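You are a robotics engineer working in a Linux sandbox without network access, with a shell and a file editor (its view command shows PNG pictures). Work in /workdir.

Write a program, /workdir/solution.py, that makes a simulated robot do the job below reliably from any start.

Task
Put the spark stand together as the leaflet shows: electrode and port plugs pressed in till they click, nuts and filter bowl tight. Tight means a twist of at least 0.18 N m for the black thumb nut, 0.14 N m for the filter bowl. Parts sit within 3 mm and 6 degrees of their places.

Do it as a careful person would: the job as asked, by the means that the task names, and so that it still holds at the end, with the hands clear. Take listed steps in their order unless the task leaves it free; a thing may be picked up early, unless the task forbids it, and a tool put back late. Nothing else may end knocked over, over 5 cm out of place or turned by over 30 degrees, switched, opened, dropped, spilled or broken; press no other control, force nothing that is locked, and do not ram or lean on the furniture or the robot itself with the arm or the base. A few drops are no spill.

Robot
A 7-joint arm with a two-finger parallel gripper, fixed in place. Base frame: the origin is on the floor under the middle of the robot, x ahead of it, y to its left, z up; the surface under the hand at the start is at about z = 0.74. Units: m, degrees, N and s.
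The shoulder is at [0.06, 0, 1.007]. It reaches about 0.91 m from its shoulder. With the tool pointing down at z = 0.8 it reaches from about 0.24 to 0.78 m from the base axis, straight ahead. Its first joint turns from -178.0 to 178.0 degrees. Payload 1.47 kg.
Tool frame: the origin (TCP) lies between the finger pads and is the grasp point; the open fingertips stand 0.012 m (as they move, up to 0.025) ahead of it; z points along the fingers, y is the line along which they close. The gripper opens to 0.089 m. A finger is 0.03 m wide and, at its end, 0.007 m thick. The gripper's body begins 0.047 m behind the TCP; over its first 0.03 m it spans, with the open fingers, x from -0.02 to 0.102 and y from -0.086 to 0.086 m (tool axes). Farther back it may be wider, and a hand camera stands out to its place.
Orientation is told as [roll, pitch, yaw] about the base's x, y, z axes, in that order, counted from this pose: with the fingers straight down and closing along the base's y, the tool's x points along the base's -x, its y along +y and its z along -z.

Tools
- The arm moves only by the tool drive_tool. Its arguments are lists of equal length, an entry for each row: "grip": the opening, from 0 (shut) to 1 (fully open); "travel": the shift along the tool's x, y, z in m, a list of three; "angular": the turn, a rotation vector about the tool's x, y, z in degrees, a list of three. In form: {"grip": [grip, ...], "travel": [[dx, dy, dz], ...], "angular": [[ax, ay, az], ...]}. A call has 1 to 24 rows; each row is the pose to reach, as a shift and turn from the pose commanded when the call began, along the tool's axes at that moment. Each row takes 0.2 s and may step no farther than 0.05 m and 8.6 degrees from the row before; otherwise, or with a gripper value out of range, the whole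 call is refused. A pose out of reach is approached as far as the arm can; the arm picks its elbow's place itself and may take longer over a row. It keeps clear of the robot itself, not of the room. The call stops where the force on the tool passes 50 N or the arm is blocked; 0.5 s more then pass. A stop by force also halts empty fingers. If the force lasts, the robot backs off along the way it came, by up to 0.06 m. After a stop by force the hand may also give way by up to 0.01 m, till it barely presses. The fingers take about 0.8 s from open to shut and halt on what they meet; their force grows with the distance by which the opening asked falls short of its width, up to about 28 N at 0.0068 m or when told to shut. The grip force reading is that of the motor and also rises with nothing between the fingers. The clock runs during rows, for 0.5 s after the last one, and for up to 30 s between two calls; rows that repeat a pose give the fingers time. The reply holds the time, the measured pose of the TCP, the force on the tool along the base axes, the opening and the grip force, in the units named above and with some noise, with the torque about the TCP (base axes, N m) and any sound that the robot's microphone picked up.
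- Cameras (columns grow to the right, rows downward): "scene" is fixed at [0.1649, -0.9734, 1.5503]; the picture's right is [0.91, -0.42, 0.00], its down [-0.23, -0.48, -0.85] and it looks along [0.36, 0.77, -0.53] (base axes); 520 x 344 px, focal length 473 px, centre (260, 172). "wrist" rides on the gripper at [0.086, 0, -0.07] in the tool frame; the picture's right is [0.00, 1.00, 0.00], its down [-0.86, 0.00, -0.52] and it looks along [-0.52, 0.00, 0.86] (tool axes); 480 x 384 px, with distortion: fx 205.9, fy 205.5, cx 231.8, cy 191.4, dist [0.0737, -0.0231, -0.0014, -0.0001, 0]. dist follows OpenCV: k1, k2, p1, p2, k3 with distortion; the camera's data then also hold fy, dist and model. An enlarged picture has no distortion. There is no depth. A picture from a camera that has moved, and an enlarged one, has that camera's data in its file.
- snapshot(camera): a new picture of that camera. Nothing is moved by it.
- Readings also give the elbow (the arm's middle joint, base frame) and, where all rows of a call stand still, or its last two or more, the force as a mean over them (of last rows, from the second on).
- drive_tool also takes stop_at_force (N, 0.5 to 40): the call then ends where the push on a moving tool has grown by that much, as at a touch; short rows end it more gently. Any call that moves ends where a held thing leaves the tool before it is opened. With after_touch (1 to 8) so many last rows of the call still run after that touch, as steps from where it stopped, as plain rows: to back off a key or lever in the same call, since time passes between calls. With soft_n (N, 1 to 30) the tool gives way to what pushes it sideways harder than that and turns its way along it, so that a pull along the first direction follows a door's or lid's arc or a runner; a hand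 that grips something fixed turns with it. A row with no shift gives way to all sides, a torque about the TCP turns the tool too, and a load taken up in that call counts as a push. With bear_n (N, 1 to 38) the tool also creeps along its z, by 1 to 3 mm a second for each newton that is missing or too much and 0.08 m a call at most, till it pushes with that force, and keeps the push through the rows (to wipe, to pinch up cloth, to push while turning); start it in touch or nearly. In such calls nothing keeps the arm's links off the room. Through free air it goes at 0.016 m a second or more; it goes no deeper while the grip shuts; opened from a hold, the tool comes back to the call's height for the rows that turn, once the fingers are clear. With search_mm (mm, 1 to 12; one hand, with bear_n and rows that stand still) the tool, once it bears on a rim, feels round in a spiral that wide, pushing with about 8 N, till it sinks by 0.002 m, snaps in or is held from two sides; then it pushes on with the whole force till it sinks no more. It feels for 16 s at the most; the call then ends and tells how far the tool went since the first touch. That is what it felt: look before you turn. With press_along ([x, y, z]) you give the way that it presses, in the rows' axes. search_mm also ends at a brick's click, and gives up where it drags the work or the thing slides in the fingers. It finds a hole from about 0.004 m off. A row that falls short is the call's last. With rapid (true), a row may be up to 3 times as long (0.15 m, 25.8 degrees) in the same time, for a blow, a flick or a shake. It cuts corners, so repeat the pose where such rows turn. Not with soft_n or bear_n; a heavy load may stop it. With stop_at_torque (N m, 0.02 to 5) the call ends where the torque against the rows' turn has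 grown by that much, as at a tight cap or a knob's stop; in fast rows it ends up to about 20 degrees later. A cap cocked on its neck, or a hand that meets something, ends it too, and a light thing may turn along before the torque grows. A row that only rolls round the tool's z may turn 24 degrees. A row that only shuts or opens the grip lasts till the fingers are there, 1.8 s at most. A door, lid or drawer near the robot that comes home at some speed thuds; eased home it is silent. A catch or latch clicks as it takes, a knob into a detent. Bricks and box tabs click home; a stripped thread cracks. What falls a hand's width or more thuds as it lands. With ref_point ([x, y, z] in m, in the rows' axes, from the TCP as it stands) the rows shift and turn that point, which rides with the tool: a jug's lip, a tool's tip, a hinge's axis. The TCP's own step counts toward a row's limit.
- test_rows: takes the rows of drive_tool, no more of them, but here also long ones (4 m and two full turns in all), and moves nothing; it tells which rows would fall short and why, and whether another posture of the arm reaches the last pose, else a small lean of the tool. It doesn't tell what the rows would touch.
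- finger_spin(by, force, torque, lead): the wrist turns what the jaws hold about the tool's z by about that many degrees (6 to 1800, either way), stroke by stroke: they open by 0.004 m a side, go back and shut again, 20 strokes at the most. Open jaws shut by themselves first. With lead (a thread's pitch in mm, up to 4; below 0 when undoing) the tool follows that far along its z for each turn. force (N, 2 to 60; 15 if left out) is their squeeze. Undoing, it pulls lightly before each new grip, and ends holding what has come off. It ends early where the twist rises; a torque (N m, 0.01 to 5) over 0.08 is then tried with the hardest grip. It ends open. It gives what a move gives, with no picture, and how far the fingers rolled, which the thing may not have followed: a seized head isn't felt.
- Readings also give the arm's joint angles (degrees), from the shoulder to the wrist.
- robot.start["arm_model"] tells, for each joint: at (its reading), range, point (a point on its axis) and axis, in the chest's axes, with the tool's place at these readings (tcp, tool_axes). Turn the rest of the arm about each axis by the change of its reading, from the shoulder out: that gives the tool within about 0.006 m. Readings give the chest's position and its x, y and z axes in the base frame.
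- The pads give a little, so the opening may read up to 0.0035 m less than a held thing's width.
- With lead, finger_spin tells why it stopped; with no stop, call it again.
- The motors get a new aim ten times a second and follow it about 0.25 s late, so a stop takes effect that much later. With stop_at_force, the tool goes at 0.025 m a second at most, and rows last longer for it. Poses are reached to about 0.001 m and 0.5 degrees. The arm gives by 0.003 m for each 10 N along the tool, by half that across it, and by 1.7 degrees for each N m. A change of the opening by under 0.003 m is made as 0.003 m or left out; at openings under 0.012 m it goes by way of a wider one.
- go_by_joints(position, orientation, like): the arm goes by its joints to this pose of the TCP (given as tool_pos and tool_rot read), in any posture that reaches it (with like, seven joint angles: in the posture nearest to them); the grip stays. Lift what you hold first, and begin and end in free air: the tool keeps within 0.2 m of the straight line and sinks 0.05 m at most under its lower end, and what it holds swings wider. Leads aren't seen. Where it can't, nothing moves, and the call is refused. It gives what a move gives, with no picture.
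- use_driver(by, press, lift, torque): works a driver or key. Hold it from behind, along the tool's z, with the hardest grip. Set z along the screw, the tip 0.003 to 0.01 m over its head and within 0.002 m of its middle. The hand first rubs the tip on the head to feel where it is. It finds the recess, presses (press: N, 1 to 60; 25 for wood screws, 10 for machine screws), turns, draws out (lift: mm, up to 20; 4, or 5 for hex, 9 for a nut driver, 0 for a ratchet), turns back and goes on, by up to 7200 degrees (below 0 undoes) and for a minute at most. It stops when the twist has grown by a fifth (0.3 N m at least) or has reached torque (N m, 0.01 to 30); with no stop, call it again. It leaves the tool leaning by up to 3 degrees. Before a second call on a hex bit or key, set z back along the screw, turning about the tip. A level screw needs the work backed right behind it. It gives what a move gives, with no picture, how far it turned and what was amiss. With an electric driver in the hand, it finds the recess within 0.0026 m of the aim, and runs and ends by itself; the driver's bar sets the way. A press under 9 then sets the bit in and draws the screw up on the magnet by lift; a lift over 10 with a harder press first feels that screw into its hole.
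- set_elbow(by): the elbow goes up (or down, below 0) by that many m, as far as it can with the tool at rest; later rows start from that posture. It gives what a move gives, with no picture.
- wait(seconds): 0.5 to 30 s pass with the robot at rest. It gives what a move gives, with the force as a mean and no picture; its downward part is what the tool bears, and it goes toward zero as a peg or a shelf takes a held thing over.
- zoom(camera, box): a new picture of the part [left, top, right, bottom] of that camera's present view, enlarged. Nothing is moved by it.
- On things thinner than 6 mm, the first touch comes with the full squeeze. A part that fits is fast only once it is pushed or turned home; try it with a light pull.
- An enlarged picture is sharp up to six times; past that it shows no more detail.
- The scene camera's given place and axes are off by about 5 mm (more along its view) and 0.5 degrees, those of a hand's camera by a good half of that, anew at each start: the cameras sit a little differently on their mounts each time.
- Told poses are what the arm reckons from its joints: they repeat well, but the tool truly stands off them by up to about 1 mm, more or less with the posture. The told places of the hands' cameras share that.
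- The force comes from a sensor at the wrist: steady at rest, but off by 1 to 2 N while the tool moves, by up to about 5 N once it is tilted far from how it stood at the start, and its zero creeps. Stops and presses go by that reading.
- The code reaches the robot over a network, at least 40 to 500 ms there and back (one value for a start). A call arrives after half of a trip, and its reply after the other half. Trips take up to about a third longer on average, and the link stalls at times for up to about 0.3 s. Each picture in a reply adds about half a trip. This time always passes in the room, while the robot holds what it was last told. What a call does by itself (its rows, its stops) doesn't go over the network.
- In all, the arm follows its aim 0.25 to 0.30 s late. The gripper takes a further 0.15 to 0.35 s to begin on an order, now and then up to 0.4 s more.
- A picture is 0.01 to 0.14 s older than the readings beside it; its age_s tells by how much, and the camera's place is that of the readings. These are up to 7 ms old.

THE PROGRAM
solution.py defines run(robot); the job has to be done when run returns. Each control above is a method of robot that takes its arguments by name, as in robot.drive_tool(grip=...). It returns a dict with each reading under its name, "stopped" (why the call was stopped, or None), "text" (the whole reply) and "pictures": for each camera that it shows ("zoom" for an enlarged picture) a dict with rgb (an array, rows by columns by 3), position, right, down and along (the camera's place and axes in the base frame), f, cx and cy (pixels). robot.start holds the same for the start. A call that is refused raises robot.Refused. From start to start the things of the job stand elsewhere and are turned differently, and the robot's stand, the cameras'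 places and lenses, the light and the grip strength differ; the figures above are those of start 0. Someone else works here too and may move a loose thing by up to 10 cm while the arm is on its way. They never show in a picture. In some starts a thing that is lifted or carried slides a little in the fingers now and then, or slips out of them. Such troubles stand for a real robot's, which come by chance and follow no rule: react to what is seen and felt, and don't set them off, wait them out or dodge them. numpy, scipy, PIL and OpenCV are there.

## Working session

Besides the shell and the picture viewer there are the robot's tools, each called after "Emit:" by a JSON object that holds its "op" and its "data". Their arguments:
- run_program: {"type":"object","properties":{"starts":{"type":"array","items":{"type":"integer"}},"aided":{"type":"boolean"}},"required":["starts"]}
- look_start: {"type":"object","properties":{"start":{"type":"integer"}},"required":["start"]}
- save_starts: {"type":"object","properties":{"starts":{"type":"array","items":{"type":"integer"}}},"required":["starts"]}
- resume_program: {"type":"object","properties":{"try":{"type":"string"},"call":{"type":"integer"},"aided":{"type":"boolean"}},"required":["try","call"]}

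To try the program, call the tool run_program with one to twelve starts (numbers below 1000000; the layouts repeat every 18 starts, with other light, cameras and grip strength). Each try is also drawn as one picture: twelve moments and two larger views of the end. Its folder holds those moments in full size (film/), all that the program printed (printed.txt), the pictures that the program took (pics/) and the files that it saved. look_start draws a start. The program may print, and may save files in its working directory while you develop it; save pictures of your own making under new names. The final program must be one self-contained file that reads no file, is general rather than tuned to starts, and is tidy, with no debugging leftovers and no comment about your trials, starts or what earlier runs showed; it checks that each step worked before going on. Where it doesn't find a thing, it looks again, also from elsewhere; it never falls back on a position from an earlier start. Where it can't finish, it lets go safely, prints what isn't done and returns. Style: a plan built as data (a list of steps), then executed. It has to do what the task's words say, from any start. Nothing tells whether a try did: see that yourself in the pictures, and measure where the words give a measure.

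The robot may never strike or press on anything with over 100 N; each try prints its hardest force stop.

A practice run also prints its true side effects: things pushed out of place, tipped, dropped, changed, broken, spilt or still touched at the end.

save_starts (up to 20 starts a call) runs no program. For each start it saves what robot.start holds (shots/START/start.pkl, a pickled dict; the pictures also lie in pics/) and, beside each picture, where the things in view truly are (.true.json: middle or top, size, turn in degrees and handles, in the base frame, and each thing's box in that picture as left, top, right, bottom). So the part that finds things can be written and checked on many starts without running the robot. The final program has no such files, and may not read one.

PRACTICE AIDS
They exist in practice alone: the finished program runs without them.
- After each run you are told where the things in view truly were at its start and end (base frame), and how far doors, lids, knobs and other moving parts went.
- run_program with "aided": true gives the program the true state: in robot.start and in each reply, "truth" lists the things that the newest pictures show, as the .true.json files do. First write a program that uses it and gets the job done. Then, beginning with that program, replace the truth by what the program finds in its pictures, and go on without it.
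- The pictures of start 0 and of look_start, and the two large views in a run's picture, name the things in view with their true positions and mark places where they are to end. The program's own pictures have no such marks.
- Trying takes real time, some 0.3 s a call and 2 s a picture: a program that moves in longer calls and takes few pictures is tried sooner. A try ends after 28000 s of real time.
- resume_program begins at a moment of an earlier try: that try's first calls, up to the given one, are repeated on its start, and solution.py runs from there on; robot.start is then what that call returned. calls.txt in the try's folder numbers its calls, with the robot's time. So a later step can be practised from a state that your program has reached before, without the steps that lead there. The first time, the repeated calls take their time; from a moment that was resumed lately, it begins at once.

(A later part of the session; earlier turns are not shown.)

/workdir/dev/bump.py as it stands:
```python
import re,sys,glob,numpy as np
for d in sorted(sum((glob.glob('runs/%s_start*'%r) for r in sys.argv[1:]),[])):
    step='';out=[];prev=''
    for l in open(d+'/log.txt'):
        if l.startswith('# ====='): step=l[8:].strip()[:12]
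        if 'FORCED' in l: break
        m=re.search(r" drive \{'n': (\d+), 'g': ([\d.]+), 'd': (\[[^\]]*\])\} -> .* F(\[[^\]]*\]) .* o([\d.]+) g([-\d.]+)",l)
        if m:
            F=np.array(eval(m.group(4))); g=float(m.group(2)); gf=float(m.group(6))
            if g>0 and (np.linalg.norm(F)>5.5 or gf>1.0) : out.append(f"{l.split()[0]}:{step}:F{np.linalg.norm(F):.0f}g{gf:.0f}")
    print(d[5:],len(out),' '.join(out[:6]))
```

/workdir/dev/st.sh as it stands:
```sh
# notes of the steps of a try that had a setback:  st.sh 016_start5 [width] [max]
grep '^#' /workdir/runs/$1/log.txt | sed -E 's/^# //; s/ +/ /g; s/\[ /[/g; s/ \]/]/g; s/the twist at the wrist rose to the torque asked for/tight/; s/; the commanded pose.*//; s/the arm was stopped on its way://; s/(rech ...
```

Emit:
{"op": "run_program", "data": {"starts": [36,37,50,52,57,53,56,58,59,60,61,62], "aided": true}}

```text
start 36: the program ran to its end; ended at 2487 s after 1008 calls; force stops 0; side effects: none; picture: runs/041_start36/film.png
truly, at the start (base frame, m): spark stand base middle [0.647, 0.01, 0.788], turned -92.0 degrees; ceramic insulator middle [0.54, 0.353, 0.767], turned -96.0 degrees; sealing ring middle [0.632, 0.233, 0.762], turned -91.0 degrees; copper chamber ring middle [0.634, 0.328, 0.762], turned -91.0 degrees; sample table plate middle [0.71, 0.277, 0.764], turned -91.0 degrees; window slide middle [0.64, -0.3, 0.771], turned -90.0 degrees; filter cartridge middle [0.62, -0.167, 0.768], turned -56.0 degrees; brass electrode middle [0.562, 0.23, 0.779], turned -91.0 degrees; black thumb nut middle [0.672, -0.222, 0.757], turned 37.0 degrees; black thumb nut middle [0.712, -0.158, 0.757], turned -8.0 degrees; filter bowl middle [0.566, -0.21, 0.771], turned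 2.0 degrees; blue port plug middle [0.544, -0.156, 0.759], turned 72.0 degrees; red port plug middle [0.752, -0.341, 0.759], turned 21.0 degrees; electrode rest middle [0.562, 0.23, 0.759], turned -91.0 degrees; spark chamber board middle [0.638, 0.278, 0.75], turned -91.0 degrees
truly, at the end (base frame, m): spark stand base middle [0.647, 0.01, 0.788], turned -92.0 degrees; sealing ring middle [0.659, 0.061, 0.782], turned -49.0 degrees; copper chamber ring middle [0.659, 0.061, 0.797], turned -63.0 degrees; sample table plate middle [0.658, 0.06, 0.813], turned -92.0 degrees; window slide middle [0.64, -0.3, 0.771], turned -90.0 degrees; filter cartridge middle [0.62, -0.167, 0.768], turned -56.0 degrees; brass electrode middle [0.659, 0.061, 0.788], turned -63.0 degrees; black thumb nut middle [0.661, 0.101, 0.824], turned 168.0 degrees; black thumb nut middle [0.658, 0.021, 0.824], turned -66.0 degrees; filter bowl middle [0.566, -0.21, 0.771], turned 2.0 degrees; blue port plug middle [0.544, -0.156, 0.759], turned 76.0 degrees; red port plug middle [0.752, -0.341, 0.759], turned 13.0 degrees; spark stand leaflet middle [0.901, 0.002, 0.873], turned -88.0 degrees; electrode rest middle [0.562, 0.23, 0.759], turned -91.0 degrees; spark chamber board middle [0.638, 0.278, 0.75], turned -91.0 degrees; argon line board middle [0.64, -0.25, 0.75], turned -90.0 degrees
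The electrode was heard to pop out.

start 37: the program ran to its end; ended at 2471 s after 1005 calls; force stops 0; side effects: none; picture: runs/041_start37/film.png
truly, at the start (base frame, m): spark stand base middle [0.542, -0.135, 0.788], turned -164.0 degrees; ceramic insulator middle [0.591, 0.242, 0.767], turned -81.0 degrees; sealing ring middle [0.595, 0.14, 0.762], turned -83.0 degrees; copper chamber ring middle [0.678, 0.103, 0.762], turned 22.0 degrees; sample table plate middle [0.666, 0.193, 0.764], turned -83.0 degrees; window slide middle [0.59, -0.4, 0.771], turned -90.0 degrees; filter cartridge middle [0.646, -0.272, 0.768], turned -174.0 degrees; brass electrode middle [0.526, 0.126, 0.779], turned -83.0 degrees; black thumb nut middle [0.678, -0.355, 0.757], turned 158.0 degrees; black thumb nut middle [0.62, -0.349, 0.757], turned 144.0 degrees; filter bowl middle [0.548, -0.291, 0.771], turned -50.0 degrees; blue port plug middle [0.515, -0.362, 0.766], turned -90.0 degrees; red port plug middle [0.714, -0.248, 0.749], turned -108.0 degrees; electrode rest middle [0.526, 0.126, 0.759], turned -83.0 degrees; spark chamber board middle [0.594, 0.185, 0.75], turned -83.0 degrees
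truly, at the end (base frame, m): spark stand base middle [0.542, -0.135, 0.788], turned -164.0 degrees; ceramic insulator middle [0.594, -0.13, 0.779], turned -130.0 degrees; sealing ring middle [0.594, -0.131, 0.782], turned -113.0 degrees; copper chamber ring middle [0.594, -0.131, 0.797], turned -83.0 degrees; sample table plate middle [0.594, -0.13, 0.813], turned -165.0 degrees; window slide middle [0.59, -0.4, 0.771], turned -90.0 degrees; filter cartridge middle [0.646, -0.272, 0.768], turned -174.0 degrees; brass electrode middle [0.594, -0.13, 0.788], turned -112.0 degrees; black thumb nut middle [0.633, -0.12, 0.824], turned -138.0 degrees; black thumb nut middle [0.556, -0.141, 0.824], turned 54.0 degrees; filter bowl middle [0.562, -0.354, 0.77], turned 48.0 degrees; blue port plug middle [0.515, -0.362, 0.766], turned -90.0 degrees; red port plug middle [0.714, -0.248, 0.749], turned -108.0 degrees; argon line board middle [0.59, -0.35, 0.75], turned -90.0 degrees; plug stand middle [0.515, -0.362, 0.756], turned -90.0 degrees; spark stand leaflet middle [0.844, -0.115, 0.873], turned -91.0 degrees
The electrode was heard to pop out.

start 50: the program ran to its end; ended at 2524 s after 1012 calls; force stops 0; side effects: none; picture: runs/041_start50/film.png
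truly, at the start (base frame, m): spark stand base middle [0.517, 0.079, 0.788], turned 165.0 degrees; ceramic insulator middle [0.531, 0.318, 0.767], turned 86.0 degrees; sealing ring middle [0.589, 0.262, 0.762], turned -99.0 degrees; copper chamber ring middle [0.537, 0.389, 0.762], turned 58.0 degrees; sample table plate middle [0.672, 0.295, 0.764], turned -99.0 degrees; window slide middle [0.59, -0.25, 0.771], turned -90.0 degrees; filter cartridge middle [0.647, -0.068, 0.758], turned 122.0 degrees; brass electrode middle [0.519, 0.267, 0.779], turned -99.0 degrees; black thumb nut middle [0.649, -0.167, 0.757], turned -73.0 degrees; black thumb nut middle [0.673, -0.118, 0.757], turned 93.0 degrees; filter bowl middle [0.515, -0.145, 0.776], turned -90.0 degrees; blue port plug middle [0.606, -0.206, 0.759], turned -108.0 degrees; red port plug middle [0.711, -0.247, 0.752], turned 35.0 degrees; plug stand middle [0.515, -0.267, 0.756], turned -90.0 degrees; plug stand middle [0.515, -0.212, 0.756], turned -90.0 degrees; argon line board middle [0.59, -0.2, 0.75], turned -90.0 degrees
truly, at the end (base frame, m): spark stand base middle [0.517, 0.079, 0.788], turned 165.0 degrees; ceramic insulator middle [0.564, 0.056, 0.779], turned 56.0 degrees; sealing ring middle [0.564, 0.056, 0.782], turned -129.0 degrees; sample table plate middle [0.565, 0.057, 0.813], turned 165.0 degrees; window slide middle [0.59, -0.25, 0.771], turned -90.0 degrees; filter cartridge middle [0.647, -0.068, 0.758], turned 122.0 degrees; brass electrode middle [0.565, 0.056, 0.787], turned -130.0 degrees; black thumb nut middle [0.603, 0.046, 0.824], turned -163.0 degrees; black thumb nut middle [0.526, 0.066, 0.824], turned 179.0 degrees; filter bowl middle [0.515, -0.145, 0.776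], turned -90.0 degrees; electrode rest middle [0.519, 0.267, 0.759], turned -99.0 degrees; spark chamber board middle [0.601, 0.306, 0.75], turned -99.0 degrees; plug stand middle [0.515, -0.212, 0.756], turned -90.0 degrees; spark stand leaflet middle [0.851, 0.06, 0.873], turned -89.0 degrees; argon line board middle [0.59, -0.2, 0.75], turned -90.0 degrees; plug stand middle [0.515, -0.267, 0.756], turned -90.0 degrees
The electrode was heard to pop out.

start 52: the program ran to its end; ended at 1969 s after 716 calls; force stops 0; side effects: none; picture: runs/041_start52/film.png
truly, at the start (base frame, m): spark stand base middle [0.535, 0.011, 0.788], turned -11.0 degrees; ceramic insulator middle [0.489, 0.296, 0.767], turned 92.0 degrees; sealing ring middle [0.598, 0.176, 0.762], turned -87.0 degrees; copper chamber ring middle [0.605, 0.326, 0.759], turned -21.0 degrees; sample table plate middle [0.673, 0.225, 0.764], turned -87.0 degrees; window slide middle [0.59, -0.35, 0.771], turned -90.0 degrees; filter cartridge middle [0.622, -0.281, 0.768], turned -10.0 degrees; brass electrode middle [0.529, 0.167, 0.779], turned -87.0 degrees; black thumb nut middle [0.59, -0.164, 0.747], turned 115.0 degrees; black thumb nut middle [0.676, -0.234, 0.757], turned 134.0 degrees; filter bowl middle [0.538, -0.225, 0.771], turned -3.0 degrees; blue port plug middle [0.544, -0.168, 0.749], turned 174.0 degrees; red port plug middle [0.615, -0.384, 0.759], turned 153.0 degrees; electrode rest middle [0.529, 0.167, 0.759], turned -87.0 degrees; plug stand middle [0.515, -0.312, 0.756], turned -90.0 degrees; spark chamber board middle [0.601, 0.221, 0.75], turned -87.0 degrees
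truly, at the end (base frame, m): spark stand base middle [0.535, 0.011, 0.788], turned -10.0 degrees; ceramic insulator middle [0.486, 0.03, 0.779], turned 65.0 degrees; sealing ring middle [0.487, 0.03, 0.782], turned -99.0 degrees; copper chamber ring middle [0.487, 0.031, 0.797], turned -109.0 degrees; sample table plate middle [0.486, 0.03, 0.813], turned 171.0 degrees; window slide middle [0.59, -0.35, 0.771], turned -90.0 degrees; filter cartridge middle [0.622, -0.281, 0.768], turned -10.0 degrees; brass electrode middle [0.486, 0.03, 0.787], turned -98.0 degrees; black thumb nut middle [0.446, 0.038, 0.824], turned 115.0 degrees; black thumb nut middle [0.525, 0.023, 0.83], turned -36.0 degrees; filter bowl middle [0.539, -0.218, 0.771], turned 85.0 degrees; blue port plug middle [0.527, -0.169, 0.754], turned -2.0 degrees; electrode rest middle [0.528, 0.167, 0.759], turned -87.0 degrees; spark chamber board middle [0.601, 0.221, 0.75], turned -87.0 degrees; spark stand leaflet middle [0.856, -0.003, 0.873], turned -93.0 degrees; plug stand middle [0.515, -0.312, 0.756], turned -90.0 degrees
The electrode was heard to pop out.
Setback in the step to take off the black thumb nut: the black thumb nut would not come off its thread
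Setback in the step to take off the black thumb nut: the black thumb nut would not come off its thread
Setback in the step to take off the black thumb nut: the black thumb nut would not come off its thread
Setback in the step to take off the black thumb nut: the base does not look as it should
Setback in the step to take off the black thumb nut: the black thumb nut would not come off its thread
Setback in the step to take off the black thumb nut: the black thumb nut would not come off its thread
Setback in the step to take off the black thumb nut: the base does not look as it should
Setback in the step to take off the black thumb nut: the base does not look as it should
Setback in the step to take off the black thumb nut: the base does not look as it should
Not done: take off the black thumb nut, take off the black thumb nut, take off the sample table plate, take off the copper chamber ring, press the brass electrode home again, fit the copper chamber ring, fit the sample table plate, fit the black thumb nut, fit the black thumb nut, tighten the black thumb nuts

start 57: the program ran to its end; ended at 2841 s after 1077 calls; force stops 0; side effects: none; picture: runs/041_start57/film.png
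truly, at the start (base frame, m): spark stand base middle [0.649, 0.077, 0.788], turned -88.0 degrees; ceramic insulator middle [0.516, 0.443, 0.754], turned -154.0 degrees; sealing ring middle [0.635, 0.275, 0.762], turned -90.0 degrees; copper chamber ring middle [0.634, 0.397, 0.762], turned 165.0 degrees; sample table plate middle [0.712, 0.32, 0.764], turned -90.0 degrees; window slide middle [0.64, -0.25, 0.771], turned -90.0 degrees; filter cartridge middle [0.558, -0.077, 0.751], turned -6.0 degrees; brass electrode middle [0.565, 0.27, 0.779], turned -90.0 degrees; black thumb nut middle [0.63, -0.14, 0.757], turned -32.0 degrees; black thumb nut middle [0.651, -0.204, 0.757], turned 106.0 degrees; filter bowl middle [0.565, -0.145, 0.776], turned -90.0 degrees; blue port plug middle [0.512, -0.066, 0.749], turned -12.0 degrees; red port plug middle [0.735, -0.295, 0.759], turned 34.0 degrees; electrode rest middle [0.565, 0.27, 0.759], turned -90.0 degrees; spark chamber board middle [0.64, 0.32, 0.75], turned -90.0 degrees
truly, at the end (base frame, m): spark stand base middle [0.649, 0.077, 0.788], turned -88.0 degrees; sealing ring middle [0.657, 0.128, 0.782], turned -58.0 degrees; copper chamber ring middle [0.657, 0.128, 0.797], turned 75.0 degrees; sample table plate middle [0.656, 0.129, 0.813], turned 92.0 degrees; window slide middle [0.64, -0.25, 0.771], turned -90.0 degrees; filter cartridge middle [0.558, -0.077, 0.751], turned -6.0 degrees; brass electrode middle [0.657, 0.129, 0.788], turned -58.0 degrees; black thumb nut middle [0.658, 0.089, 0.824], turned 72.0 degrees; black thumb nut middle [0.656, 0.169, 0.824], turned 70.0 degrees; filter bowl middle [0.565, -0.145, 0.776], turned -90.0 degrees; blue port plug middle [0.512, -0.066,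 0.749], turned -12.0 degrees; red port plug middle [0.737, -0.295, 0.759], turned 27.0 degrees; spark stand leaflet middle [0.891, -0.022, 0.873], turned -87.0 degrees; electrode rest middle [0.565, 0.27, 0.759], turned -90.0 degrees; spark chamber board middle [0.64, 0.32, 0.75], turned -90.0 degrees; argon line board middle [0.64, -0.2, 0.75], turned -90.0 degrees
The electrode was heard to pop out.

start 53: the program ran to its end; ended at 796 s after 304 calls; force stops 0; side effects: none; picture: runs/041_start53/film.png
truly, at the start (base frame, m): spark stand base middle [0.391, -0.496, 0.788], turned -51.0 degrees; ceramic insulator middle [0.649, -0.319, 0.767], turned 83.0 degrees; sealing ring middle [0.531, -0.39, 0.762], turned -136.0 degrees; copper chamber ring middle [0.696, -0.371, 0.762], turned 138.0 degrees; sample table plate middle [0.617, -0.415, 0.764], turned -136.0 degrees; window slide middle [0.17, -0.735, 0.771], turned -135.0 degrees; filter cartridge middle [0.174, -0.684, 0.768], turned -10.0 degrees; brass electrode middle [0.479, -0.343, 0.779], turned -136.0 degrees; black thumb nut middle [0.284, -0.684, 0.757], turned -94.0 degrees; black thumb nut middle [0.209, -0.636, 0.757], turned -31.0 degrees; filter bowl middle [0.171, -0.589, 0.771], turned 104.0 degrees; blue port plug middle [0.303, -0.635, 0.749], turned -131.0 degrees; red port plug middle [0.105, -0.694, 0.766], turned -135.0 degrees; electrode rest middle [0.479, -0.343, 0.759], turned -136.0 degrees
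truly, at the end (base frame, m): spark stand base middle [0.391, -0.496, 0.788], turned -51.0 degrees; sealing ring middle [0.366, -0.45, 0.782], turned 168.0 degrees; copper chamber ring middle [0.365, -0.451, 0.797], turned 87.0 degrees; sample table plate middle [0.365, -0.451, 0.813], turned 129.0 degrees; window slide middle [0.17, -0.735, 0.771], turned -135.0 degrees; filter cartridge middle [0.174, -0.684, 0.768], turned -10.0 degrees; black thumb nut middle [0.191, -0.636, 0.757], turned -169.0 degrees; black thumb nut middle [0.34, -0.419, 0.825], turned 102.0 degrees; filter bowl middle [0.181, -0.586, 0.771], turned 15.0 degrees; blue port plug middle [0.303, -0.635, 0.749], turned -131.0 degrees; red port plug middle [0.105, -0.694, 0.766], turned -135.0 degrees; plug stand middle [0.144, -0.655, 0.756], turned -135.0 degrees; argon line board middle [0.205, -0.7, 0.75], turned -135.0 degrees; plug stand middle [0.105, -0.694, 0.756], turned -135.0 degrees; spark stand leaflet middle [0.514, -0.752, 0.873], turned -137.0 degrees
Setback in the step to fit the black thumb nut: the arm was stopped on its way: stopped in row 5: the held thing left the tool; the commanded pose is now the measured one
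Setback in the step to fit the black thumb nut: the fingers cannot get at the black thumb nut
Setback in the step to fit the black thumb nut: the fingers cannot get at the black thumb nut
Setback in the step to fit the black thumb nut: the fingers cannot get at the black thumb nut
Setback in the step to fit the black thumb nut: the fingers cannot get at the black thumb nut
Setback in the step to fit the black thumb nut: the fingers cannot get at the black thumb nut
Setback in the step to fit the black thumb nut: the fingers cannot get at the black thumb nut
Setback in the step to fit the black thumb nut: the fingers cannot get at the black thumb nut
Setback in the step to fit the black thumb nut: the fingers cannot get at the black thumb nut
Not done: fit the black thumb nut, tighten the black thumb nuts, fit the window slide, fit the filter cartridge, fit the filter bowl, tighten the filter bowl, fit the blue port plug, fit the red port plug

start 56: the program ran to its end; ended at 1615 s after 771 calls; force stops 0; side effects: none; picture: runs/041_start56/film.png
truly, at the start (base frame, m): spark stand base middle [0.579, 0.018, 0.788], turned -84.0 degrees; ceramic insulator middle [0.533, 0.353, 0.767], turned 6.0 degrees; sealing ring middle [0.635, 0.225, 0.762], turned -90.0 degrees; copper chamber ring middle [0.686, 0.373, 0.759], turned 81.0 degrees; sample table plate middle [0.712, 0.27, 0.764], turned -90.0 degrees; window slide middle [0.644, -0.303, 0.771], turned -91.0 degrees; filter cartridge middle [0.542, -0.169, 0.768], turned -36.0 degrees; brass electrode middle [0.565, 0.22, 0.779], turned -90.0 degrees; black thumb nut middle [0.723, -0.204, 0.757], turned -91.0 degrees; black thumb nut middle [0.657, -0.263, 0.757], turned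 -175.0 degrees; filter bowl middle [0.601, -0.142, 0.767], turned 42.0 degrees; blue port plug middle [0.582, -0.222, 0.759], turned -71.0 degrees; red port plug middle [0.743, -0.157, 0.759], turned -175.0 degrees; plug stand middle [0.569, -0.264, 0.756], turned -91.0 degrees; plug stand middle [0.569, -0.319, 0.756], turned -91.0 degrees; argon line board middle [0.645, -0.253, 0.75], turned -91.0 degrees
truly, at the end (base frame, m): spark stand base middle [0.579, 0.018, 0.788], turned -84.0 degrees; sample table plate middle [0.582, 0.071, 0.813], turned -84.0 degrees; window slide middle [0.602, -0.009, 0.779], turned -84.0 degrees; black thumb nut middle [0.588, 0.031, 0.824], turned 147.0 degrees; black thumb nut middle [0.579, 0.11, 0.824], turned 155.0 degrees; filter bowl middle [0.611, -0.067, 0.791], turned 167.0 degrees; blue port plug middle [0.541, -0.019, 0.772], turned 152.0 degrees; red port plug middle [0.547, -0.078, 0.772], turned 85.0 degrees; plug stand middle [0.569, -0.264, 0.756], turned -91.0 degrees; argon line board middle [0.645, -0.253, 0.75], turned -91.0 degrees; plug stand middle [0.569, -0.319, 0.756], turned -91.0 degrees; electrode rest middle [0.565, 0.22, 0.759], turned -90.0 degrees; spark stand leaflet middle [0.892, -0.008, 0.873], turned -88.0 degrees; spark chamber board middle [0.64, 0.27, 0.75], turned -90.0 degrees
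Setback in the step to fit the red port plug: the arm was stopped on its way: stopped in row 4: the held thing left the tool; the commanded pose is now the measured one

start 58: the program ran to its end; ended at 2654 s after 1069 calls; force stops 0; side effects: none; picture: runs/041_start58/film.png
truly, at the start (base frame, m): spark stand base middle [0.6, 0.067, 0.788], turned -88.0 degrees; ceramic insulator middle [0.505, 0.389, 0.767], turned -60.0 degrees; sealing ring middle [0.593, 0.274, 0.762], turned -96.0 degrees; copper chamber ring middle [0.632, 0.41, 0.762], turned -105.0 degrees; sample table plate middle [0.674, 0.311, 0.764], turned -96.0 degrees; window slide middle [0.59, -0.25, 0.771], turned -90.0 degrees; filter cartridge middle [0.671, -0.209, 0.768], turned 135.0 degrees; brass electrode middle [0.523, 0.276, 0.779], turned -96.0 degrees; black thumb nut middle [0.679, -0.16, 0.757], turned 61.0 degrees; black thumb nut middle [0.576, -0.201, 0.757], turned -168.0 degrees; filter bowl middle [0.515, -0.145, 0.776], turned -90.0 degrees; blue port plug middle [0.609, -0.143, 0.759], turned 94.0 degrees; red port plug middle [0.664, -0.289, 0.759], turned -126.0 degrees; electrode rest middle [0.523, 0.276, 0.759], turned -96.0 degrees; spark chamber board middle [0.602, 0.318, 0.75], turned -96.0 degrees
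truly, at the end (base frame, m): spark stand base middle [0.599, 0.067, 0.788], turned -88.0 degrees; ceramic insulator middle [0.607, 0.119, 0.779], turned -39.0 degrees; sealing ring middle [0.607, 0.119, 0.782], turned -65.0 degrees; copper chamber ring middle [0.608, 0.119, 0.797], turned -119.0 degrees; sample table plate middle [0.607, 0.119, 0.813], turned -88.0 degrees; window slide middle [0.59, -0.25, 0.771], turned -90.0 degrees; filter cartridge middle [0.671, -0.209, 0.768], turned 135.0 degrees; brass electrode middle [0.607, 0.119, 0.788], turned -63.0 degrees; black thumb nut middle [0.609, 0.079, 0.824], turned 179.0 degrees; black thumb nut middle [0.606, 0.159, 0.824], turned 170.0 degrees; filter bowl middle [0.515, -0.145, 0.776], turned -90.0 degrees; blue port plug middle [0.611, -0.143, 0.759], turned 5.0 degrees; red port plug middle [0.661, -0.284, 0.759], turned 126.0 degrees; spark stand leaflet middle [0.839, -0.027, 0.873], turned -85.0 degrees; electrode rest middle [0.522, 0.275, 0.759], turned -96.0 degrees; spark chamber board middle [0.602, 0.318, 0.75], turned -96.0 degrees
Setback in the step to fit the black thumb nut: the black thumb nut slipped out
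The electrode was heard to pop out.
Setback in the step to take off the black thumb nut: the arm was stopped on its way: stopped in row 24: the held thing left the tool; the commanded pose is now the measured one
Setback in the step to fit the sample table plate: the fingers met something on their way down
Setback in the step to fit the sample table plate: the fingers met something on their way down
Setback in the step to fit the black thumb nut: the black thumb nut slipped out

start 59: the program ran to its end; ended at 2762 s after 1098 calls; force stops 0; side effects: none; picture: runs/041_start59/film.png
truly, at the start (base frame, m): spark stand base middle [0.518, -0.026, 0.788], turned -172.0 degrees; ceramic insulator middle [0.443, 0.334, 0.755], turned -93.0 degrees; sealing ring middle [0.583, 0.199, 0.762], turned -93.0 degrees; copper chamber ring middle [0.691, 0.34, 0.76], turned -166.0 degrees; sample table plate middle [0.663, 0.24, 0.764], turned -93.0 degrees; window slide middle [0.579, -0.302, 0.771], turned -91.0 degrees; filter cartridge middle [0.594, -0.245, 0.768], turned -34.0 degrees; brass electrode middle [0.513, 0.198, 0.779], turned -93.0 degrees; black thumb nut middle [0.672, -0.151, 0.752], turned 14.0 degrees; black thumb nut middle [0.657, -0.304, 0.757], turned -91.0 degrees; filter bowl middle [0.586, -0.175, 0.771], turned 133.0 degrees; blue port plug middle [0.631, -0.256, 0.759], turned -178.0 degrees; red port plug middle [0.717, -0.261, 0.749], turned -15.0 degrees; plug stand middle [0.503, -0.318, 0.756], turned -91.0 degrees; plug stand middle [0.505, -0.263, 0.756], turned -91.0 degrees; argon line board middle [0.58, -0.253, 0.75], turned -91.0 degrees
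truly, at the end (base frame, m): spark stand base middle [0.518, -0.026, 0.788], turned -172.0 degrees; ceramic insulator middle [0.571, -0.028, 0.779], turned 152.0 degrees; sealing ring middle [0.571, -0.029, 0.782], turned -113.0 degrees; copper chamber ring middle [0.571, -0.028, 0.797], turned 102.0 degrees; sample table plate middle [0.571, -0.028, 0.813], turned -172.0 degrees; window slide middle [0.579, -0.302, 0.771], turned -91.0 degrees; filter cartridge middle [0.594, -0.245, 0.768], turned -33.0 degrees; brass electrode middle [0.571, -0.029, 0.788], turned -129.0 degrees; black thumb nut middle [0.531, -0.034, 0.824], turned 152.0 degrees; black thumb nut middle [0.61, -0.023, 0.824], turned -30.0 degrees; filter bowl middle [0.586, -0.175, 0.771], turned 133.0 degrees; plug stand middle [0.505, -0.263, 0.756], turned -91.0 degrees; electrode rest middle [0.513, 0.197, 0.759], turned -93.0 degrees; argon line board middle [0.58, -0.252, 0.75], turned -91.0 degrees; spark stand leaflet middle [0.854, -0.025, 0.873], turned -93.0 degrees; plug stand middle [0.504, -0.318, 0.756], turned -91.0 degrees
Setback in the step to fit the ceramic insulator: the ceramic insulator slipped out
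Setback in the step to fit the ceramic insulator: the arm was stopped on its way: stopped in row 5: the held thing left the tool; the commanded pose is now the measured one
The electrode was heard to pop out.

start 60: the program ran to its end; ended at 1722 s after 757 calls; force stops 0; side effects: none; picture: runs/041_start60/film.png
truly, at the start (base frame, m): spark stand base middle [0.543, -0.106, 0.788], turned -35.0 degrees; ceramic insulator middle [0.499, 0.286, 0.754], turned 2.0 degrees; sealing ring middle [0.603, 0.109, 0.762], turned -92.0 degrees; copper chamber ring middle [0.599, 0.219, 0.762], turned 29.0 degrees; sample table plate middle [0.681, 0.151, 0.764], turned -92.0 degrees; window slide middle [0.59, -0.4, 0.771], turned -90.0 degrees; filter cartridge middle [0.606, -0.272, 0.768], turned -176.0 degrees; brass electrode middle [0.533, 0.106, 0.779], turned -92.0 degrees; black thumb nut middle [0.614, -0.361, 0.757], turned -14.0 degrees; black thumb nut middle [0.668, -0.4, 0.757], turned -90.0 degrees; filter bowl middle [0.493, -0.28, 0.771], turned -97.0 degrees; blue port plug middle [0.643, -0.294, 0.759], turned -92.0 degrees; red port plug middle [0.739, -0.327, 0.749], turned 41.0 degrees; plug stand middle [0.515, -0.362, 0.756], turned -90.0 degrees; plug stand middle [0.515, -0.417, 0.756], turned -90.0 degrees; argon line board middle [0.59, -0.35, 0.75], turned -90.0 degrees
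truly, at the end (base frame, m): spark stand base middle [0.543, -0.106, 0.788], turned -35.0 degrees; sample table plate middle [0.507, -0.069, 0.813], turned 144.0 degrees; window slide middle [0.579, -0.107, 0.779], turned -35.0 degrees; black thumb nut middle [0.539, -0.091, 0.824], turned -18.0 degrees; black thumb nut middle [0.474, -0.045, 0.824], turned -128.0 degrees; filter bowl middle [0.628, -0.139, 0.791], turned 13.0 degrees; blue port plug middle [0.545, -0.159, 0.772], turned -179.0 degrees; red port plug middle [0.594, -0.194, 0.772], turned 27.0 degrees; argon line board middle [0.59, -0.35, 0.75], turned -90.0 degrees; plug stand middle [0.515, -0.362, 0.756], turned -90.0 degrees; spark stand leaflet middle [0.851, -0.096, 0.873], turned -89.0 degrees; plug stand middle [0.515, -0.417, 0.756], turned -90.0 degrees; electrode rest middle [0.533, 0.106, 0.759], turned -92.0 degrees; spark chamber board middle [0.609, 0.153, 0.75], turned -92.0 degrees

start 61: the program ran to its end; ended at 1755 s after 714 calls; force stops 0; side effects: none; picture: runs/041_start61/film.png
truly, at the start (base frame, m): spark stand base middle [0.585, 0.081, 0.788], turned 3.0 degrees; ceramic insulator middle [0.702, 0.385, 0.767], turned 141.0 degrees; sealing ring middle [0.591, 0.259, 0.762], turned -95.0 degrees; copper chamber ring middle [0.598, 0.37, 0.762], turned 131.0 degrees; sample table plate middle [0.671, 0.297, 0.764], turned -95.0 degrees; window slide middle [0.59, -0.25, 0.771], turned -90.0 degrees; filter cartridge middle [0.575, -0.181, 0.768], turned -104.0 degrees; brass electrode middle [0.521, 0.26, 0.779], turned -95.0 degrees; black thumb nut middle [0.621, -0.125, 0.757], turned 25.0 degrees; black thumb nut middle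 [0.613, -0.069, 0.747], turned -167.0 degrees; filter bowl middle [0.515, -0.145, 0.776], turned -90.0 degrees; blue port plug middle [0.654, -0.178, 0.759], turned -167.0 degrees; red port plug middle [0.63, -0.275, 0.759], turned -180.0 degrees; electrode rest middle [0.521, 0.26, 0.759], turned -95.0 degrees; spark chamber board middle [0.6, 0.303, 0.75], turned -95.0 degrees
truly, at the end (base frame, m): spark stand base middle [0.585, 0.081, 0.788], turned 3.0 degrees; sealing ring middle [0.533, 0.089, 0.782], turned -122.0 degrees; copper chamber ring middle [0.533, 0.089, 0.797], turned 105.0 degrees; sample table plate middle [0.533, 0.088, 0.813], turned -177.0 degrees; window slide middle [0.614, 0.103, 0.779], turned 3.0 degrees; brass electrode middle [0.533, 0.088, 0.788], turned -122.0 degrees; black thumb nut middle [0.573, 0.09, 0.824], turned -41.0 degrees; black thumb nut middle [0.493, 0.086, 0.824], turned 179.0 degrees; filter bowl middle [0.672, 0.107, 0.791], turned -68.0 degrees; blue port plug middle [0.619, 0.041, 0.772], turned -84.0 degrees; red port plug middle [0.679, 0.044, 0.772], turned -83.0 degrees; spark stand leaflet middle [0.848, 0.062, 0.873], turned -88.0 degrees; argon line board middle [0.59, -0.2, 0.75], turned -90.0 degrees; electrode rest middle [0.521, 0.259, 0.759], turned -95.0 degrees; spark chamber board middle [0.6, 0.303, 0.75], turned -95.0 degrees; plug stand middle [0.515, -0.212, 0.756], turned -90.0 degrees

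start 62: the program ran to its end; ended at 1664 s after 746 calls; force stops 0; side effects: none; picture: runs/041_start62/film.png
truly, at the start (base frame, m): spark stand base middle [0.558, -0.033, 0.788], turned -170.0 degrees; ceramic insulator middle [0.563, 0.266, 0.767], turned -96.0 degrees; sealing ring middle [0.635, 0.225, 0.762], turned -90.0 degrees; copper chamber ring middle [0.622, 0.374, 0.759], turned -127.0 degrees; sample table plate middle [0.712, 0.27, 0.764], turned -90.0 degrees; window slide middle [0.647, -0.292, 0.771], turned -89.0 degrees; filter cartridge middle [0.646, -0.192, 0.768], turned -89.0 degrees; brass electrode middle [0.565, 0.22, 0.779], turned -90.0 degrees; black thumb nut middle [0.725, -0.238, 0.757], turned 89.0 degrees; black thumb nut middle [0.67, -0.252, 0.757], turned -179.0 degrees; filter bowl middle [0.733, -0.147, 0.771], turned -174.0 degrees; blue port plug middle [0.608, -0.252, 0.759], turned -98.0 degrees; red port plug middle [0.63, -0.325, 0.759], turned 171.0 degrees; electrode rest middle [0.565, 0.22, 0.759], turned -90.0 degrees
truly, at the end (base frame, m): spark stand base middle [0.558, -0.033, 0.788], turned -170.0 degrees; sealing ring middle [0.612, -0.035, 0.782], turned -112.0 degrees; copper chamber ring middle [0.612, -0.035, 0.797], turned 139.0 degrees; sample table plate middle [0.611, -0.034, 0.813], turned -171.0 degrees; window slide middle [0.532, -0.058, 0.779], turned 10.0 degrees; black thumb nut middle [0.65, -0.028, 0.824], turned 7.0 degrees; black thumb nut middle [0.572, -0.041, 0.824], turned 177.0 degrees; filter bowl middle [0.475, -0.069, 0.791], turned -107.0 degrees; blue port plug middle [0.52, 0.003, 0.772], turned -108.0 degrees; red port plug middle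 [0.46, -0.007, 0.772], turned -42.0 degrees; electrode rest middle [0.565, 0.22, 0.759], turned -90.0 degrees; plug stand middle [0.572, -0.255, 0.756], turned -89.0 degrees; argon line board middle [0.646, -0.242, 0.75], turned -89.0 degrees; plug stand middle [0.573, -0.31, 0.756], turned -89.0 degrees; spark chamber board middle [0.64, 0.27, 0.75], turned -90.0 degrees
```

```bash
cd /workdir; python3 dev/bump.py 041; sh dev/st.sh 041_start53 900 3; grep -n "finge" runs/041_start52/log.txt | cut -c1-330 | tail -18
```

```text
041_start36 0 
041_start37 0 
041_start50 0 
041_start52 3 169:black thumb :F8g2 170:black thumb :F13g1 171:black thumb :F17g3
041_start53 0 
041_start56 0 
041_start57 0 
041_start58 0 
041_start59 0 
041_start60 0 
041_start61 0 
041_start62 0 
 black thumb nut;found [228.5 -665.7 757.6] 0 0.82;move 0 [0, 2, 0];SETBACK  stopped in row 5: the held thing left the tool;
 black thumb nut;found [189.4 -636.7 758.] 180 0.67;SETBACK the fingers cannot get at the black thumb nut;
 black thumb nut;found [189.7 -636.2 757.7] 180 0.78;SETBACK the fingers cannot get at the black thumb nut;slabs [0.24, 0.68];
258:191 493.4 finge {'by': 1800.0, 'force': 15, 'torque': 0.2, 'lead': 1.0} -> [446.0, 37.3, 848.4] [0.4, 0.3, 34.0] F[0.46, 0.09, -0.12] T[0.0, 0.04, 0.0] o41.3 g0.0 q[-4, -4, 9, 143, 1, 42, 150] {'fingers rolled': 1050.0, 'strokes': 7}
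259:192 555.0 finge {'by': 1002.0, 'force': 15, 'torque': 0.2, 'lead': 1.0} -> [445.6, 37.5, 845.8] [-0.1, -0.5, 34.0] F[0.3, 0.24, -0.12] T[-0.03, 0.04, 0.0] o39.1 g0.1 q[-3, -5, 9, 144, 1, 40, 150] {'fingers rolled': 900.0, 'strokes': 6}
260:193 576.3 finge {'by': 102.0, 'force': 15, 'torque': 0.2, 'lead': 1.0} -> [445.7, 37.8, 845.8] [-0.6, -0.2, 51.9] F[0.55, 0.56, -0.15] T[-0.08, 0.07, 0.0] o39.6 g0.2 q[-2, -5, 8, 144, 1, 40, 133] {'fingers rolled': 102.0, 'strokes': 2}
304:225 703.4 finge {'by': 1800.0, 'force': 15, 'torque': 0.2, 'lead': 1.0} -> [524.5, 22.3, 849.4] [0.8, 0.6, 34.5] F[0.23, 0.11, -0.08] T[0.01, 0.01, -0.01] o41.3 g0.0 q[9, 9, -6, 127, 2, 45, 147] {'fingers rolled': 1050.0, 'strokes': 7}
305:226 764.9 finge {'by': 973.2, 'force': 15, 'torque': 0.2, 'lead': 1.0} -> [524.4, 22.6, 846.6] [0.4, 0.3, 24.4] F[0.13, 0.55, -0.01] T[-0.05, 0.02, 0.0] o39.1 g0.1 q[13, 9, -11, 127, 3, 44, 156] {'fingers rolled': 910.0, 'strokes': 6}
306:227 786.2 finge {'by': 63.2, 'force': 15, 'torque': 0.2, 'lead': 1.0} -> [524.6, 23.1, 846.0] [0.2, -0.2, 82.4] F[0.46, 0.6, -0.13] T[-0.08, 0.06, -0.01] o39.6 g0.0 q[9, 9, -6, 128, 2, 44, 99] {'fingers rolled': 63.0, 'strokes': 2}
616:512 1355.0 finge {'by': -1800.0, 'force': 15, 'torque': 0.5, 'lead': -1.0} -> [524.9, 22.8, 848.1] [-0.3, -0.2, -25.9] F[-0.05, 0.53, 0.1] T[-0.05, -0.01, -0.01] o40.0 g0.0 q[-7, 9, 10, 127, -3, 44, -149] {'fingers rolled': -870.0, 'strokes': 6}
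617:513 1430.9 finge {'by': -1800.0, 'force': 15, 'torque': 0.5, 'lead': -1.0} -> [524.3, 22.9, 850.2] [0.0, -0.2, -15.4] F[0.15, 0.54, 0.23] T[-0.07, 0.0, -0.02] o39.1 g0.0 q[-10, 8, 13, 128, -3, 44, -160] {'fingers rolled': -910.0, 'strokes': 6}
618:514 1496.6 finge {'by': -1460.0, 'force': 15, 'torque': 0.5, 'lead': -1.0} -> [524.9, 22.9, 852.0] [0.4, 0.7, 168.5] F[0.37, 0.36, 0.17] T[-0.04, 0.06, -0.01] o39.1 g0.1 q[3, 8, 0, 128, -1, 44, 15] {'stopped': 'the twist at the wrist rose to the torque asked for', 'fingers rolled': -591.0, 'strokes': 6}
649:541 1560.7 finge {'by': -1800.0, 'force': 15, 'torque': 0.5, 'lead': -1.0} -> [524.9, 22.8, 851.5] [-0.1, 0.1, 168.3] F[-0.24, 0.12, 0.3] T[0.01, -0.04, -0.01] o42.4 g0.0 q[-1, 8, 4, 127, -1, 44, 15] {'stopped': 'the twist at the wrist rose to the torque asked for', 'fingers rolled': -37.0, 'strokes': 2}
680:568 1624.5 finge {'by': -1800.0, 'force': 15, 'torque': 0.5, 'lead': -1.0} -> [524.7, 22.7, 851.2] [-0.1, 0.0, 168.7] F[0.24, 0.61, 0.01] T[-0.06, 0.03, -0.02] o42.4 g0.0 q[-3, 8, 6, 127, -1, 44, 15] {'stopped': 'the twist at the wrist rose to the torque asked for', 'fingers rolled': -41.0, 'strokes': 2}
753:634 1778.4 finge {'by': -1800.0, 'force': 15, 'torque': 0.5, 'lead': -1.0} -> [525.2, 22.9, 851.2] [0.0, -0.2, 168.0] F[-0.09, 0.75, -0.01] T[-0.1, -0.02, -0.01] o42.4 g0.1 q[10, 9, -8, 127, 2, 45, 14] {'stopped': 'the twist at the wrist rose to the torque asked for', 'fingers rolled': -37.0, 'strokes': 2}
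785:662 1843.9 finge {'by': -1800.0, 'force': 15, 'torque': 0.5, 'lead': -1.0} -> [524.5, 22.8, 851.6] [-0.2, -0.1, 168.5] F[0.28, 0.73, -0.13] T[-0.09, 0.03, -0.02] o42.4 g0.1 q[4, 8, -2, 127, 1, 44, 14] {'stopped': 'the twist at the wrist rose to the torque asked for', 'fingers rolled': -37.0, 'strokes': 2}
```

```bash
cd /workdir; sh dev/st.sh 041_start58 900 6; ls runs/041_start53 runs/041_start53/film; ls runs/041_start53/pics | tail -8; grep -n "SETBACK" runs/041_start53/log.txt | head -3
```

```text
 black thumb nut;found [575.8 -201.6 759.] 0 0.83;move 0 [0, 1, 0];SETBACK the black thumb nut slipped out;
 off black thumb nut;seat [-0. 0.2 0.5] 0.81;base [0. -0.1 0.2] -0.08 0.73;SETBACK  stopped in row 24: the held thing left the tool;
 sample table plate;found [408.9 -28.8 744.7] 0 0.87;move 0 [24, 4, 3];SETBACK the fingers met something on their way down;
 sample table plate;found [408.8 -28.9 744.8] 0 0.84;move 0 [24, 4, 3];SETBACK the fingers met something on their way down;
 black thumb nut;found [439.4 23.7 748.8] 0 0.86;move 0 [0, 0, 0];SETBACK the black thumb nut slipped out;
runs/041_start53:
calls.txt
film
film.png
kept.pkl
log.txt
pics
printed.txt
solution.py

runs/041_start53/film:
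00_0s.png
01_27s.png
02_85s.png
03_110s.png
04_141s.png
05_175s.png
06_219s.png
07_273s.png
08_343s.png
09_540s.png
10_671s.png
11_796s.png
335_zoom.json
335_zoom.png
337_zoom.json
337_zoom.png
340_zoom.json
340_zoom.png
342_zoom.json
342_zoom.png
279:# SETBACK the arm was stopped on its way: stopped in row 5: the held thing left the tool; the commanded pose is now the measured one
293:# SETBACK the fingers cannot get at the black thumb nut
301:# SETBACK the fingers cannot get at the black thumb nut
```

View /workdir/runs/041_start53/pics/342_zoom.png

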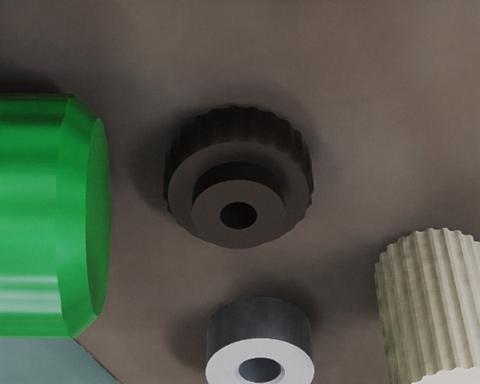

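```bash
cd /workdir; sed -n 618,650p runs/041_start52/log.txt | cut -c1-230 | grep -v zoom | head -40; sed -n 255,258p runs/041_start52/log.txt | cut -c1-200; grep -n "^16[5-9] \|^17[0-3] " runs/041_start52/log.txt | cut -c1-260
```

```text
514 1496.6 finge {'by': -1460.0, 'force': 15, 'torque': 0.5, 'lead': -1.0} -> [524.9, 22.9, 852.0] [0.4, 0.7, 168.5] F[0.37, 0.36, 0.17] T[-0.04, 0.06, -0.01] o39.1 g0.1 q[3, 8, 0, 128, -1, 44, 15] {'stopped': 'the twist at the wr
# SETBACK the black thumb nut would not come off its thread
515 1498.2 drive {'n': 3, 'g': 39.1, 'd': [0.4, 0.2, -30.0]} -> [525.3, 22.6, 882.4] [0.4, 0.8, 168.5] F[0.04, 0.28, 0.74] T[-0.02, 0.06, -0.02] o39.1 g0.0 q[3, 5, 0, 126, -1, 48, 15] 
# ===== off black thumb nut
516 1499.8 drive {'n': 3, 'g': 39.1, 'd': [0.3, 0.1, -20.0]} -> [525.2, 23.0, 902.1] [0.4, 0.8, 168.5] F[0.07, 0.54, 0.55] T[-0.06, 0.02, -0.02] o39.1 g0.1 q[3, 3, 0, 125, -1, 52, 15] 
517 1503.5 drive {'n': 13, 'g': 39.1, 'd': [-13.5, -50.8, 23.5]} -> [521.9, 75.3, 878.0] [-0.1, 30.0, 92.5] F[-0.04, 0.67, -0.01] T[-0.06, -0.01, -0.02] o39.1 g0.1 q[16, 13, 6, 118, -33, 64, 128] 
519 1507.0 drive {'n': 9, 'g': 39.1, 'd': [53.1, -0.2, 3.5]} -> [524.6, 27.7, 902.2] [0.1, -15.1, 92.5] F[0.11, 0.35, 0.31] T[-0.01, 0.03, 0.0] o39.1 g0.1 q[-3, 5, 1, 123, 18, 55, 74] 
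# seat [ 0.1 -0.1  6.2] 0.8
521 1511.8 drive {'n': 15, 'g': 40.0, 'd': [10.9, 0.0, 23.3]} -> [524.9, 22.5, 875.9] [-0.1, -0.1, -175.5] F[0.14, 0.51, 0.16] T[-0.03, 0.03, -0.02] o39.1 g0.1 q[-3, 6, 6, 126, -1, 48, -1] 
# base [-0.1 -0.1  0.2] 0.0 0.73
523 1514.4 drive {'n': 3, 'g': 40.0, 'd': [-0.1, -0.1, -0.1]} -> [525.0, 22.5, 875.9] [-0.1, -0.1, -175.5] F[0.21, 0.36, 0.2] T[-0.03, 0.04, -0.02] o39.1 g0.0 q[-3, 6, 6, 126, -1, 48, -1] 
524 1516.9 drive {'n': 7, 'g': 40.0, 'd': [-0.1, -0.1, 24.8], 'stop_at_force': 6} -> [524.5, 22.8, 851.2] [-0.1, -0.2, -175.5] F[0.0, 0.2, 0.5] T[-0.02, 0.0, -0.01] o39.1 g0.1 q[-3, 8, 6, 127, -1, 44, -1] 
525 1518.5 drive {'n': 3, 'g': 40.0, 'd': [0.0, 0.0, 0.0]} -> [524.6, 22.9, 851.5] [-0.1, -0.1, -175.5] F[-0.1, 0.2, 0.44] T[-0.02, -0.03, -0.02] o39.1 g0.1 q[-3, 8, 6, 127, -1, 44, -1] 
526 1520.6 drive {'n': 2, 'g': 0.0, 'd': [0.0, 0.0, 0.0]} -> [524.6, 22.9, 851.5] [-0.1, -0.1, -175.5] F[-0.12, 0.29, 0.51] T[-0.01, -0.02, -0.01] o28.1 g28.3 q[-3, 8, 6, 127, -1, 44, -1] 
527 1522.3 drive {'n': 4, 'g': 0.0, 'd': [0.0, 0.0, 0.0], 'soft_n': 1} -> [524.6, 22.9, 851.5] [-0.1, -0.1, -175.5] F[-0.14, 0.42, 0.57] T[-0.01, -0.02, -0.02] o28.1 g28.1 q[-3, 8, 6, 127, -1, 44, -1] 
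528 1523.9 drive {'n': 3, 'g': 0.0, 'd': [0.0, 0.0, 0.0]} -> [524.6, 23.0, 851.5] [-0.1, -0.1, -167.8] F[0.34, 0.73, 0.34] T[-0.07, 0.07, -0.21] o28.1 g27.8 q[-4, 8, 6, 127, -1, 44, -8] 
529 1525.5 drive {'n': 3, 'g': 0.0, 'd': [0.0, 0.0, 0.0]} -> [524.6, 23.0, 851.5] [-0.1, -0.1, -159.8] F[-0.15, 0.58, 0.02] T[-0.03, -0.03, -0.05] o27.1 g28.4 q[-4, 8, 7, 127, -1, 44, -16] 
530 1527.1 drive {'n': 3, 'g': 0.0, 'd': [0.0, 0.0, 0.0]} -> [524.5, 23.1, 851.5] [-0.1, -0.1, -151.4] F[0.02, 0.61, 0.36] T[-0.04, 0.01, -0.02] o26.0 g27.4 q[-5, 8, 8, 127, -2, 44, -25] 
531 1528.7 drive {'n': 3, 'g': 0.0, 'd': [0.0, 0.0, 0.0]} -> [524.5, 23.0, 851.5] [-0.1, -0.1, -144.7] F[0.07, 0.9, 0.3] T[-0.03, 0.03, -0.5] o26.4 g27.9 q[-5, 8, 8, 127, -2, 45, -31] 
532 1530.3 drive {'n': 3, 'g': 0.0, 'd': [0.0, 0.0, 0.0]} -> [524.4, 23.0, 851.5] [-0.1, -0.1, -136.1] F[0.05, 0.7, 0.44] T[-0.03, 0.03, -0.39] o27.6 g27.9 q[-6, 9, 9, 127, -2, 45, -40] 
533 1531.9 drive {'n': 3, 'g': 0.0, 'd': [0.0, 0.0, 0.0]} -> [524.3, 22.9, 851.4] [-0.2, -0.1, -128.1] F[-0.25, 0.7, -0.04] T[-0.05, -0.02, -0.26] o28.1 g28.1 q[-6, 9, 9, 127, -2, 45, -48] 
534 1533.6 drive {'n': 3, 'g': 0.0, 'd': [0.0, 0.0, 0.0]} -> [524.4, 23.1, 851.4] [-0.1, -0.1, -119.6] F[0.27, 0.28, 0.1] T[-0.03, 0.02, -0.13] o27.6 g27.6 q[-7, 9, 10, 127, -2, 44, -56] 
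535 1535.2 drive {'n': 3, 'g': 0.0, 'd': [0.0, 0.0, 0.0]} -> [524.3, 22.9, 851.4] [-0.1, -0.1, -111.5] F[0.24, 0.52, 0.24] T[-0.06, 0.03, -0.04] o27.1 g27.5 q[-8, 9, 11, 127, -2, 44, -64] 
536 1536.8 drive {'n': 3, 'g': 0.0, 'd': [0.0, 0.0, 0.0]} -> [524.3, 22.9, 851.5] [-0.1, -0.1, -103.7] F[0.3, 0.49, 0.44] T[-0.03, 0.05, -0.11] o26.0 g27.8 q[-8, 9, 11, 127, -2, 44, -72] 
537 1538.3 drive {'n': 3, 'g': 0.0, 'd': [0.0, 0.0, 0.0]} -> [524.3, 22.7, 851.5] [-0.1, 0.0, -96.4] F[0.79, -0.42, 0.24] T[-0.07, -0.04, -0.45] o26.8 g27.7 q[-9, 9, 12, 127, -2, 44, -79] 
538 1539.9 drive {'n': 3, 'g': 0.0, 'd': [0.0, 0.0, 0.0]} -> [524.3, 22.5, 851.4] [-0.1, 0.0, -88.1] F[0.3, 0.34, 0.18] T[-0.05, 0.0, -0.33] o27.6 g27.9 q[-9, 9, 12, 127, -3, 44, -87] 
539 1541.7 drive {'n': 2, 'g': 40.0, 'd': [0.0, 0.0, 0.0]} -> [524.3, 22.5, 851.4] [-0.1, 0.0, -87.6] F[0.13, 0.35, 0.18] T[-0.03, 0.01, -0.02] o39.6 g0.0 q[-9, 9, 12, 127, -3, 44, -88] 
540 1545.5 drive {'n': 14, 'g': 40.0, 'd': [0.0, 0.0, -0.1]} -> [524.2, 23.2, 851.5] [0.0, -0.1, -175.6] F[0.08, 0.23, 0.41] T[-0.02, -0.01, -0.01] o39.6 g0.0 q[-2, 8, 5, 127, -1, 44, -1] 
541 1560.7 finge {'by': -1800.0, 'force': 15, 'torque': 0.5, 'lead': -1.0} -> [524.9, 22.8, 851.5] [-0.1, 0.1, 168.3] F[-0.24, 0.12, 0.3] T[0.01, -0.04, -0.01] o42.4 g0.0 q[-1, 8, 4, 127, -1, 44, 15] {'stopped': 'the twist at the 
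# SETBACK the black thumb nut would not come off its thread
# base [-0.4 -0.4  0. ] 0.05 0.77
189 427.4 drive {'n': 7, 'g': 40.0, 'd': [-0.5, 0.4, 25.0], 'stop_at_force': 6} -> [445.0, 37.1, 851.4] [-0.1, 0.0, -175.7] F[0.3, -0.1, 0.4] T[0.02, 0.03, 0.0] o40.0 g0.1 q[5, -5, 0, 144, 0, 42, 1] 
190 429.0 drive {'n': 3, 'g': 40.0, 'd': [0.0, 0.0, 0.0]} -> [445.1, 37.1, 851.7] [-0.1, 0.0, -175.7] F[0.32, -0.09, 0.3] T[0.01, 0.05, 0.0] o40.0 g0.0 q[5, -5, 0, 144, 0, 42, 1] 
191 493.4 finge {'by': 1800.0, 'force': 15, 'torque': 0.2, 'lead': 1.0} -> [446.0, 37.3, 848.4] [0.4, 0.3, 34.0] F[0.46, 0.09, -0.12] T[0.0, 0.04, 0.0] o41.3 g0.0 q[-4, -4, 9, 143, 1, 42, 150] {'finge
225:165 380.7 drive {'n': 5, 'g': 46.0, 'd': [2.3, 0.2, 40.0]} -> [589.8, -164.3, 792.8] [0.2, -0.1, 104.8] F[0.4, 0.0, -0.22] T[-0.01, 0.04, -0.01] o46.4 g0.2 q[-17, 29, 0, 108, 0, 43, 58] 
226:166 zoom {'camera': 'wrist', 'box': [180.616, 168.56, 280.249, 248.266]}
228:167 383.9 drive {'n': 7, 'g': 46.0, 'd': [-0.1, 0.0, 24.4], 'stop_at_force': 6} -> [591.2, -164.5, 771.8] [0.2, 0.0, 104.8] F[0.8, -0.3, 4.6] T[0.0, 0.22, 0.0] o46.4 g0.1 q[-17, 32, 0, 108, 0, 41, 58] 
229:168 385.5 drive {'n': 3, 'g': 46.0, 'd': [0.0, 0.0, 0.0]} -> [591.3, -164.5, 771.8] [0.2, 0.0, 104.8] F[0.8, -0.32, 4.68] T[-0.01, 0.21, 0.0] o46.4 g0.2 q[-17, 32, 0, 108, 0, 41, 58] 
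230:169 387.1 drive {'n': 3, 'g': 46.0, 'd': [-0.5, 1.9, 3.0]} -> [590.0, -164.5, 771.7] [0.3, 0.2, 104.8] F[0.65, -0.63, 8.18] T[-0.04, 0.32, 0.01] o46.8 g1.5 q[-17, 32, 0, 108, 0, 41, 58] 
231:170 388.7 drive {'n': 3, 'g': 46.0, 'd': [0.0, 0.0, 3.0]} -> [590.9, -166.1, 771.4] [0.4, 0.3, 104.8] F[0.64, -1.07, 12.47] T[-0.11, 0.49, 0.04] o46.8 g1.4 q[-17, 32, 0, 108, 0, 41, 58] 
232:171 390.3 drive {'n': 3, 'g': 46.0, 'd': [-2.2, 0.5, 3.0]} -> [590.8, -164.8, 771.3] [0.4, 0.4, 104.9] F[0.58, -2.21, 16.62] T[-0.12, 0.6, 0.08] o47.3 g3.2 q[-17, 32, 0, 108, -1, 41, 59] 
233:172 392.3 drive {'n': 2, 'g': 0.0, 'd': [0.0, 0.0, 0.0]} -> [592.6, -164.2, 770.2] [-0.6, 0.5, 104.7] F[2.34, -1.62, 14.37] T[-0.02, 0.13, -0.03] o27.1 g28.0 q[-17, 32, 0, 108, 0, 39, 58] 
234:173 393.9 drive {'n': 3, 'g': 0.0, 'd': [-0.0, -0.0, -22.0]} -> [586.6, -161.9, 782.0] [0.1, 0.0, 104.8] F[0.16, 0.21, -0.43] T[-0.03, 0.06, -0.01] o27.1 g27.7 q[-17, 30, 0, 109, 0, 41, 58] 
```

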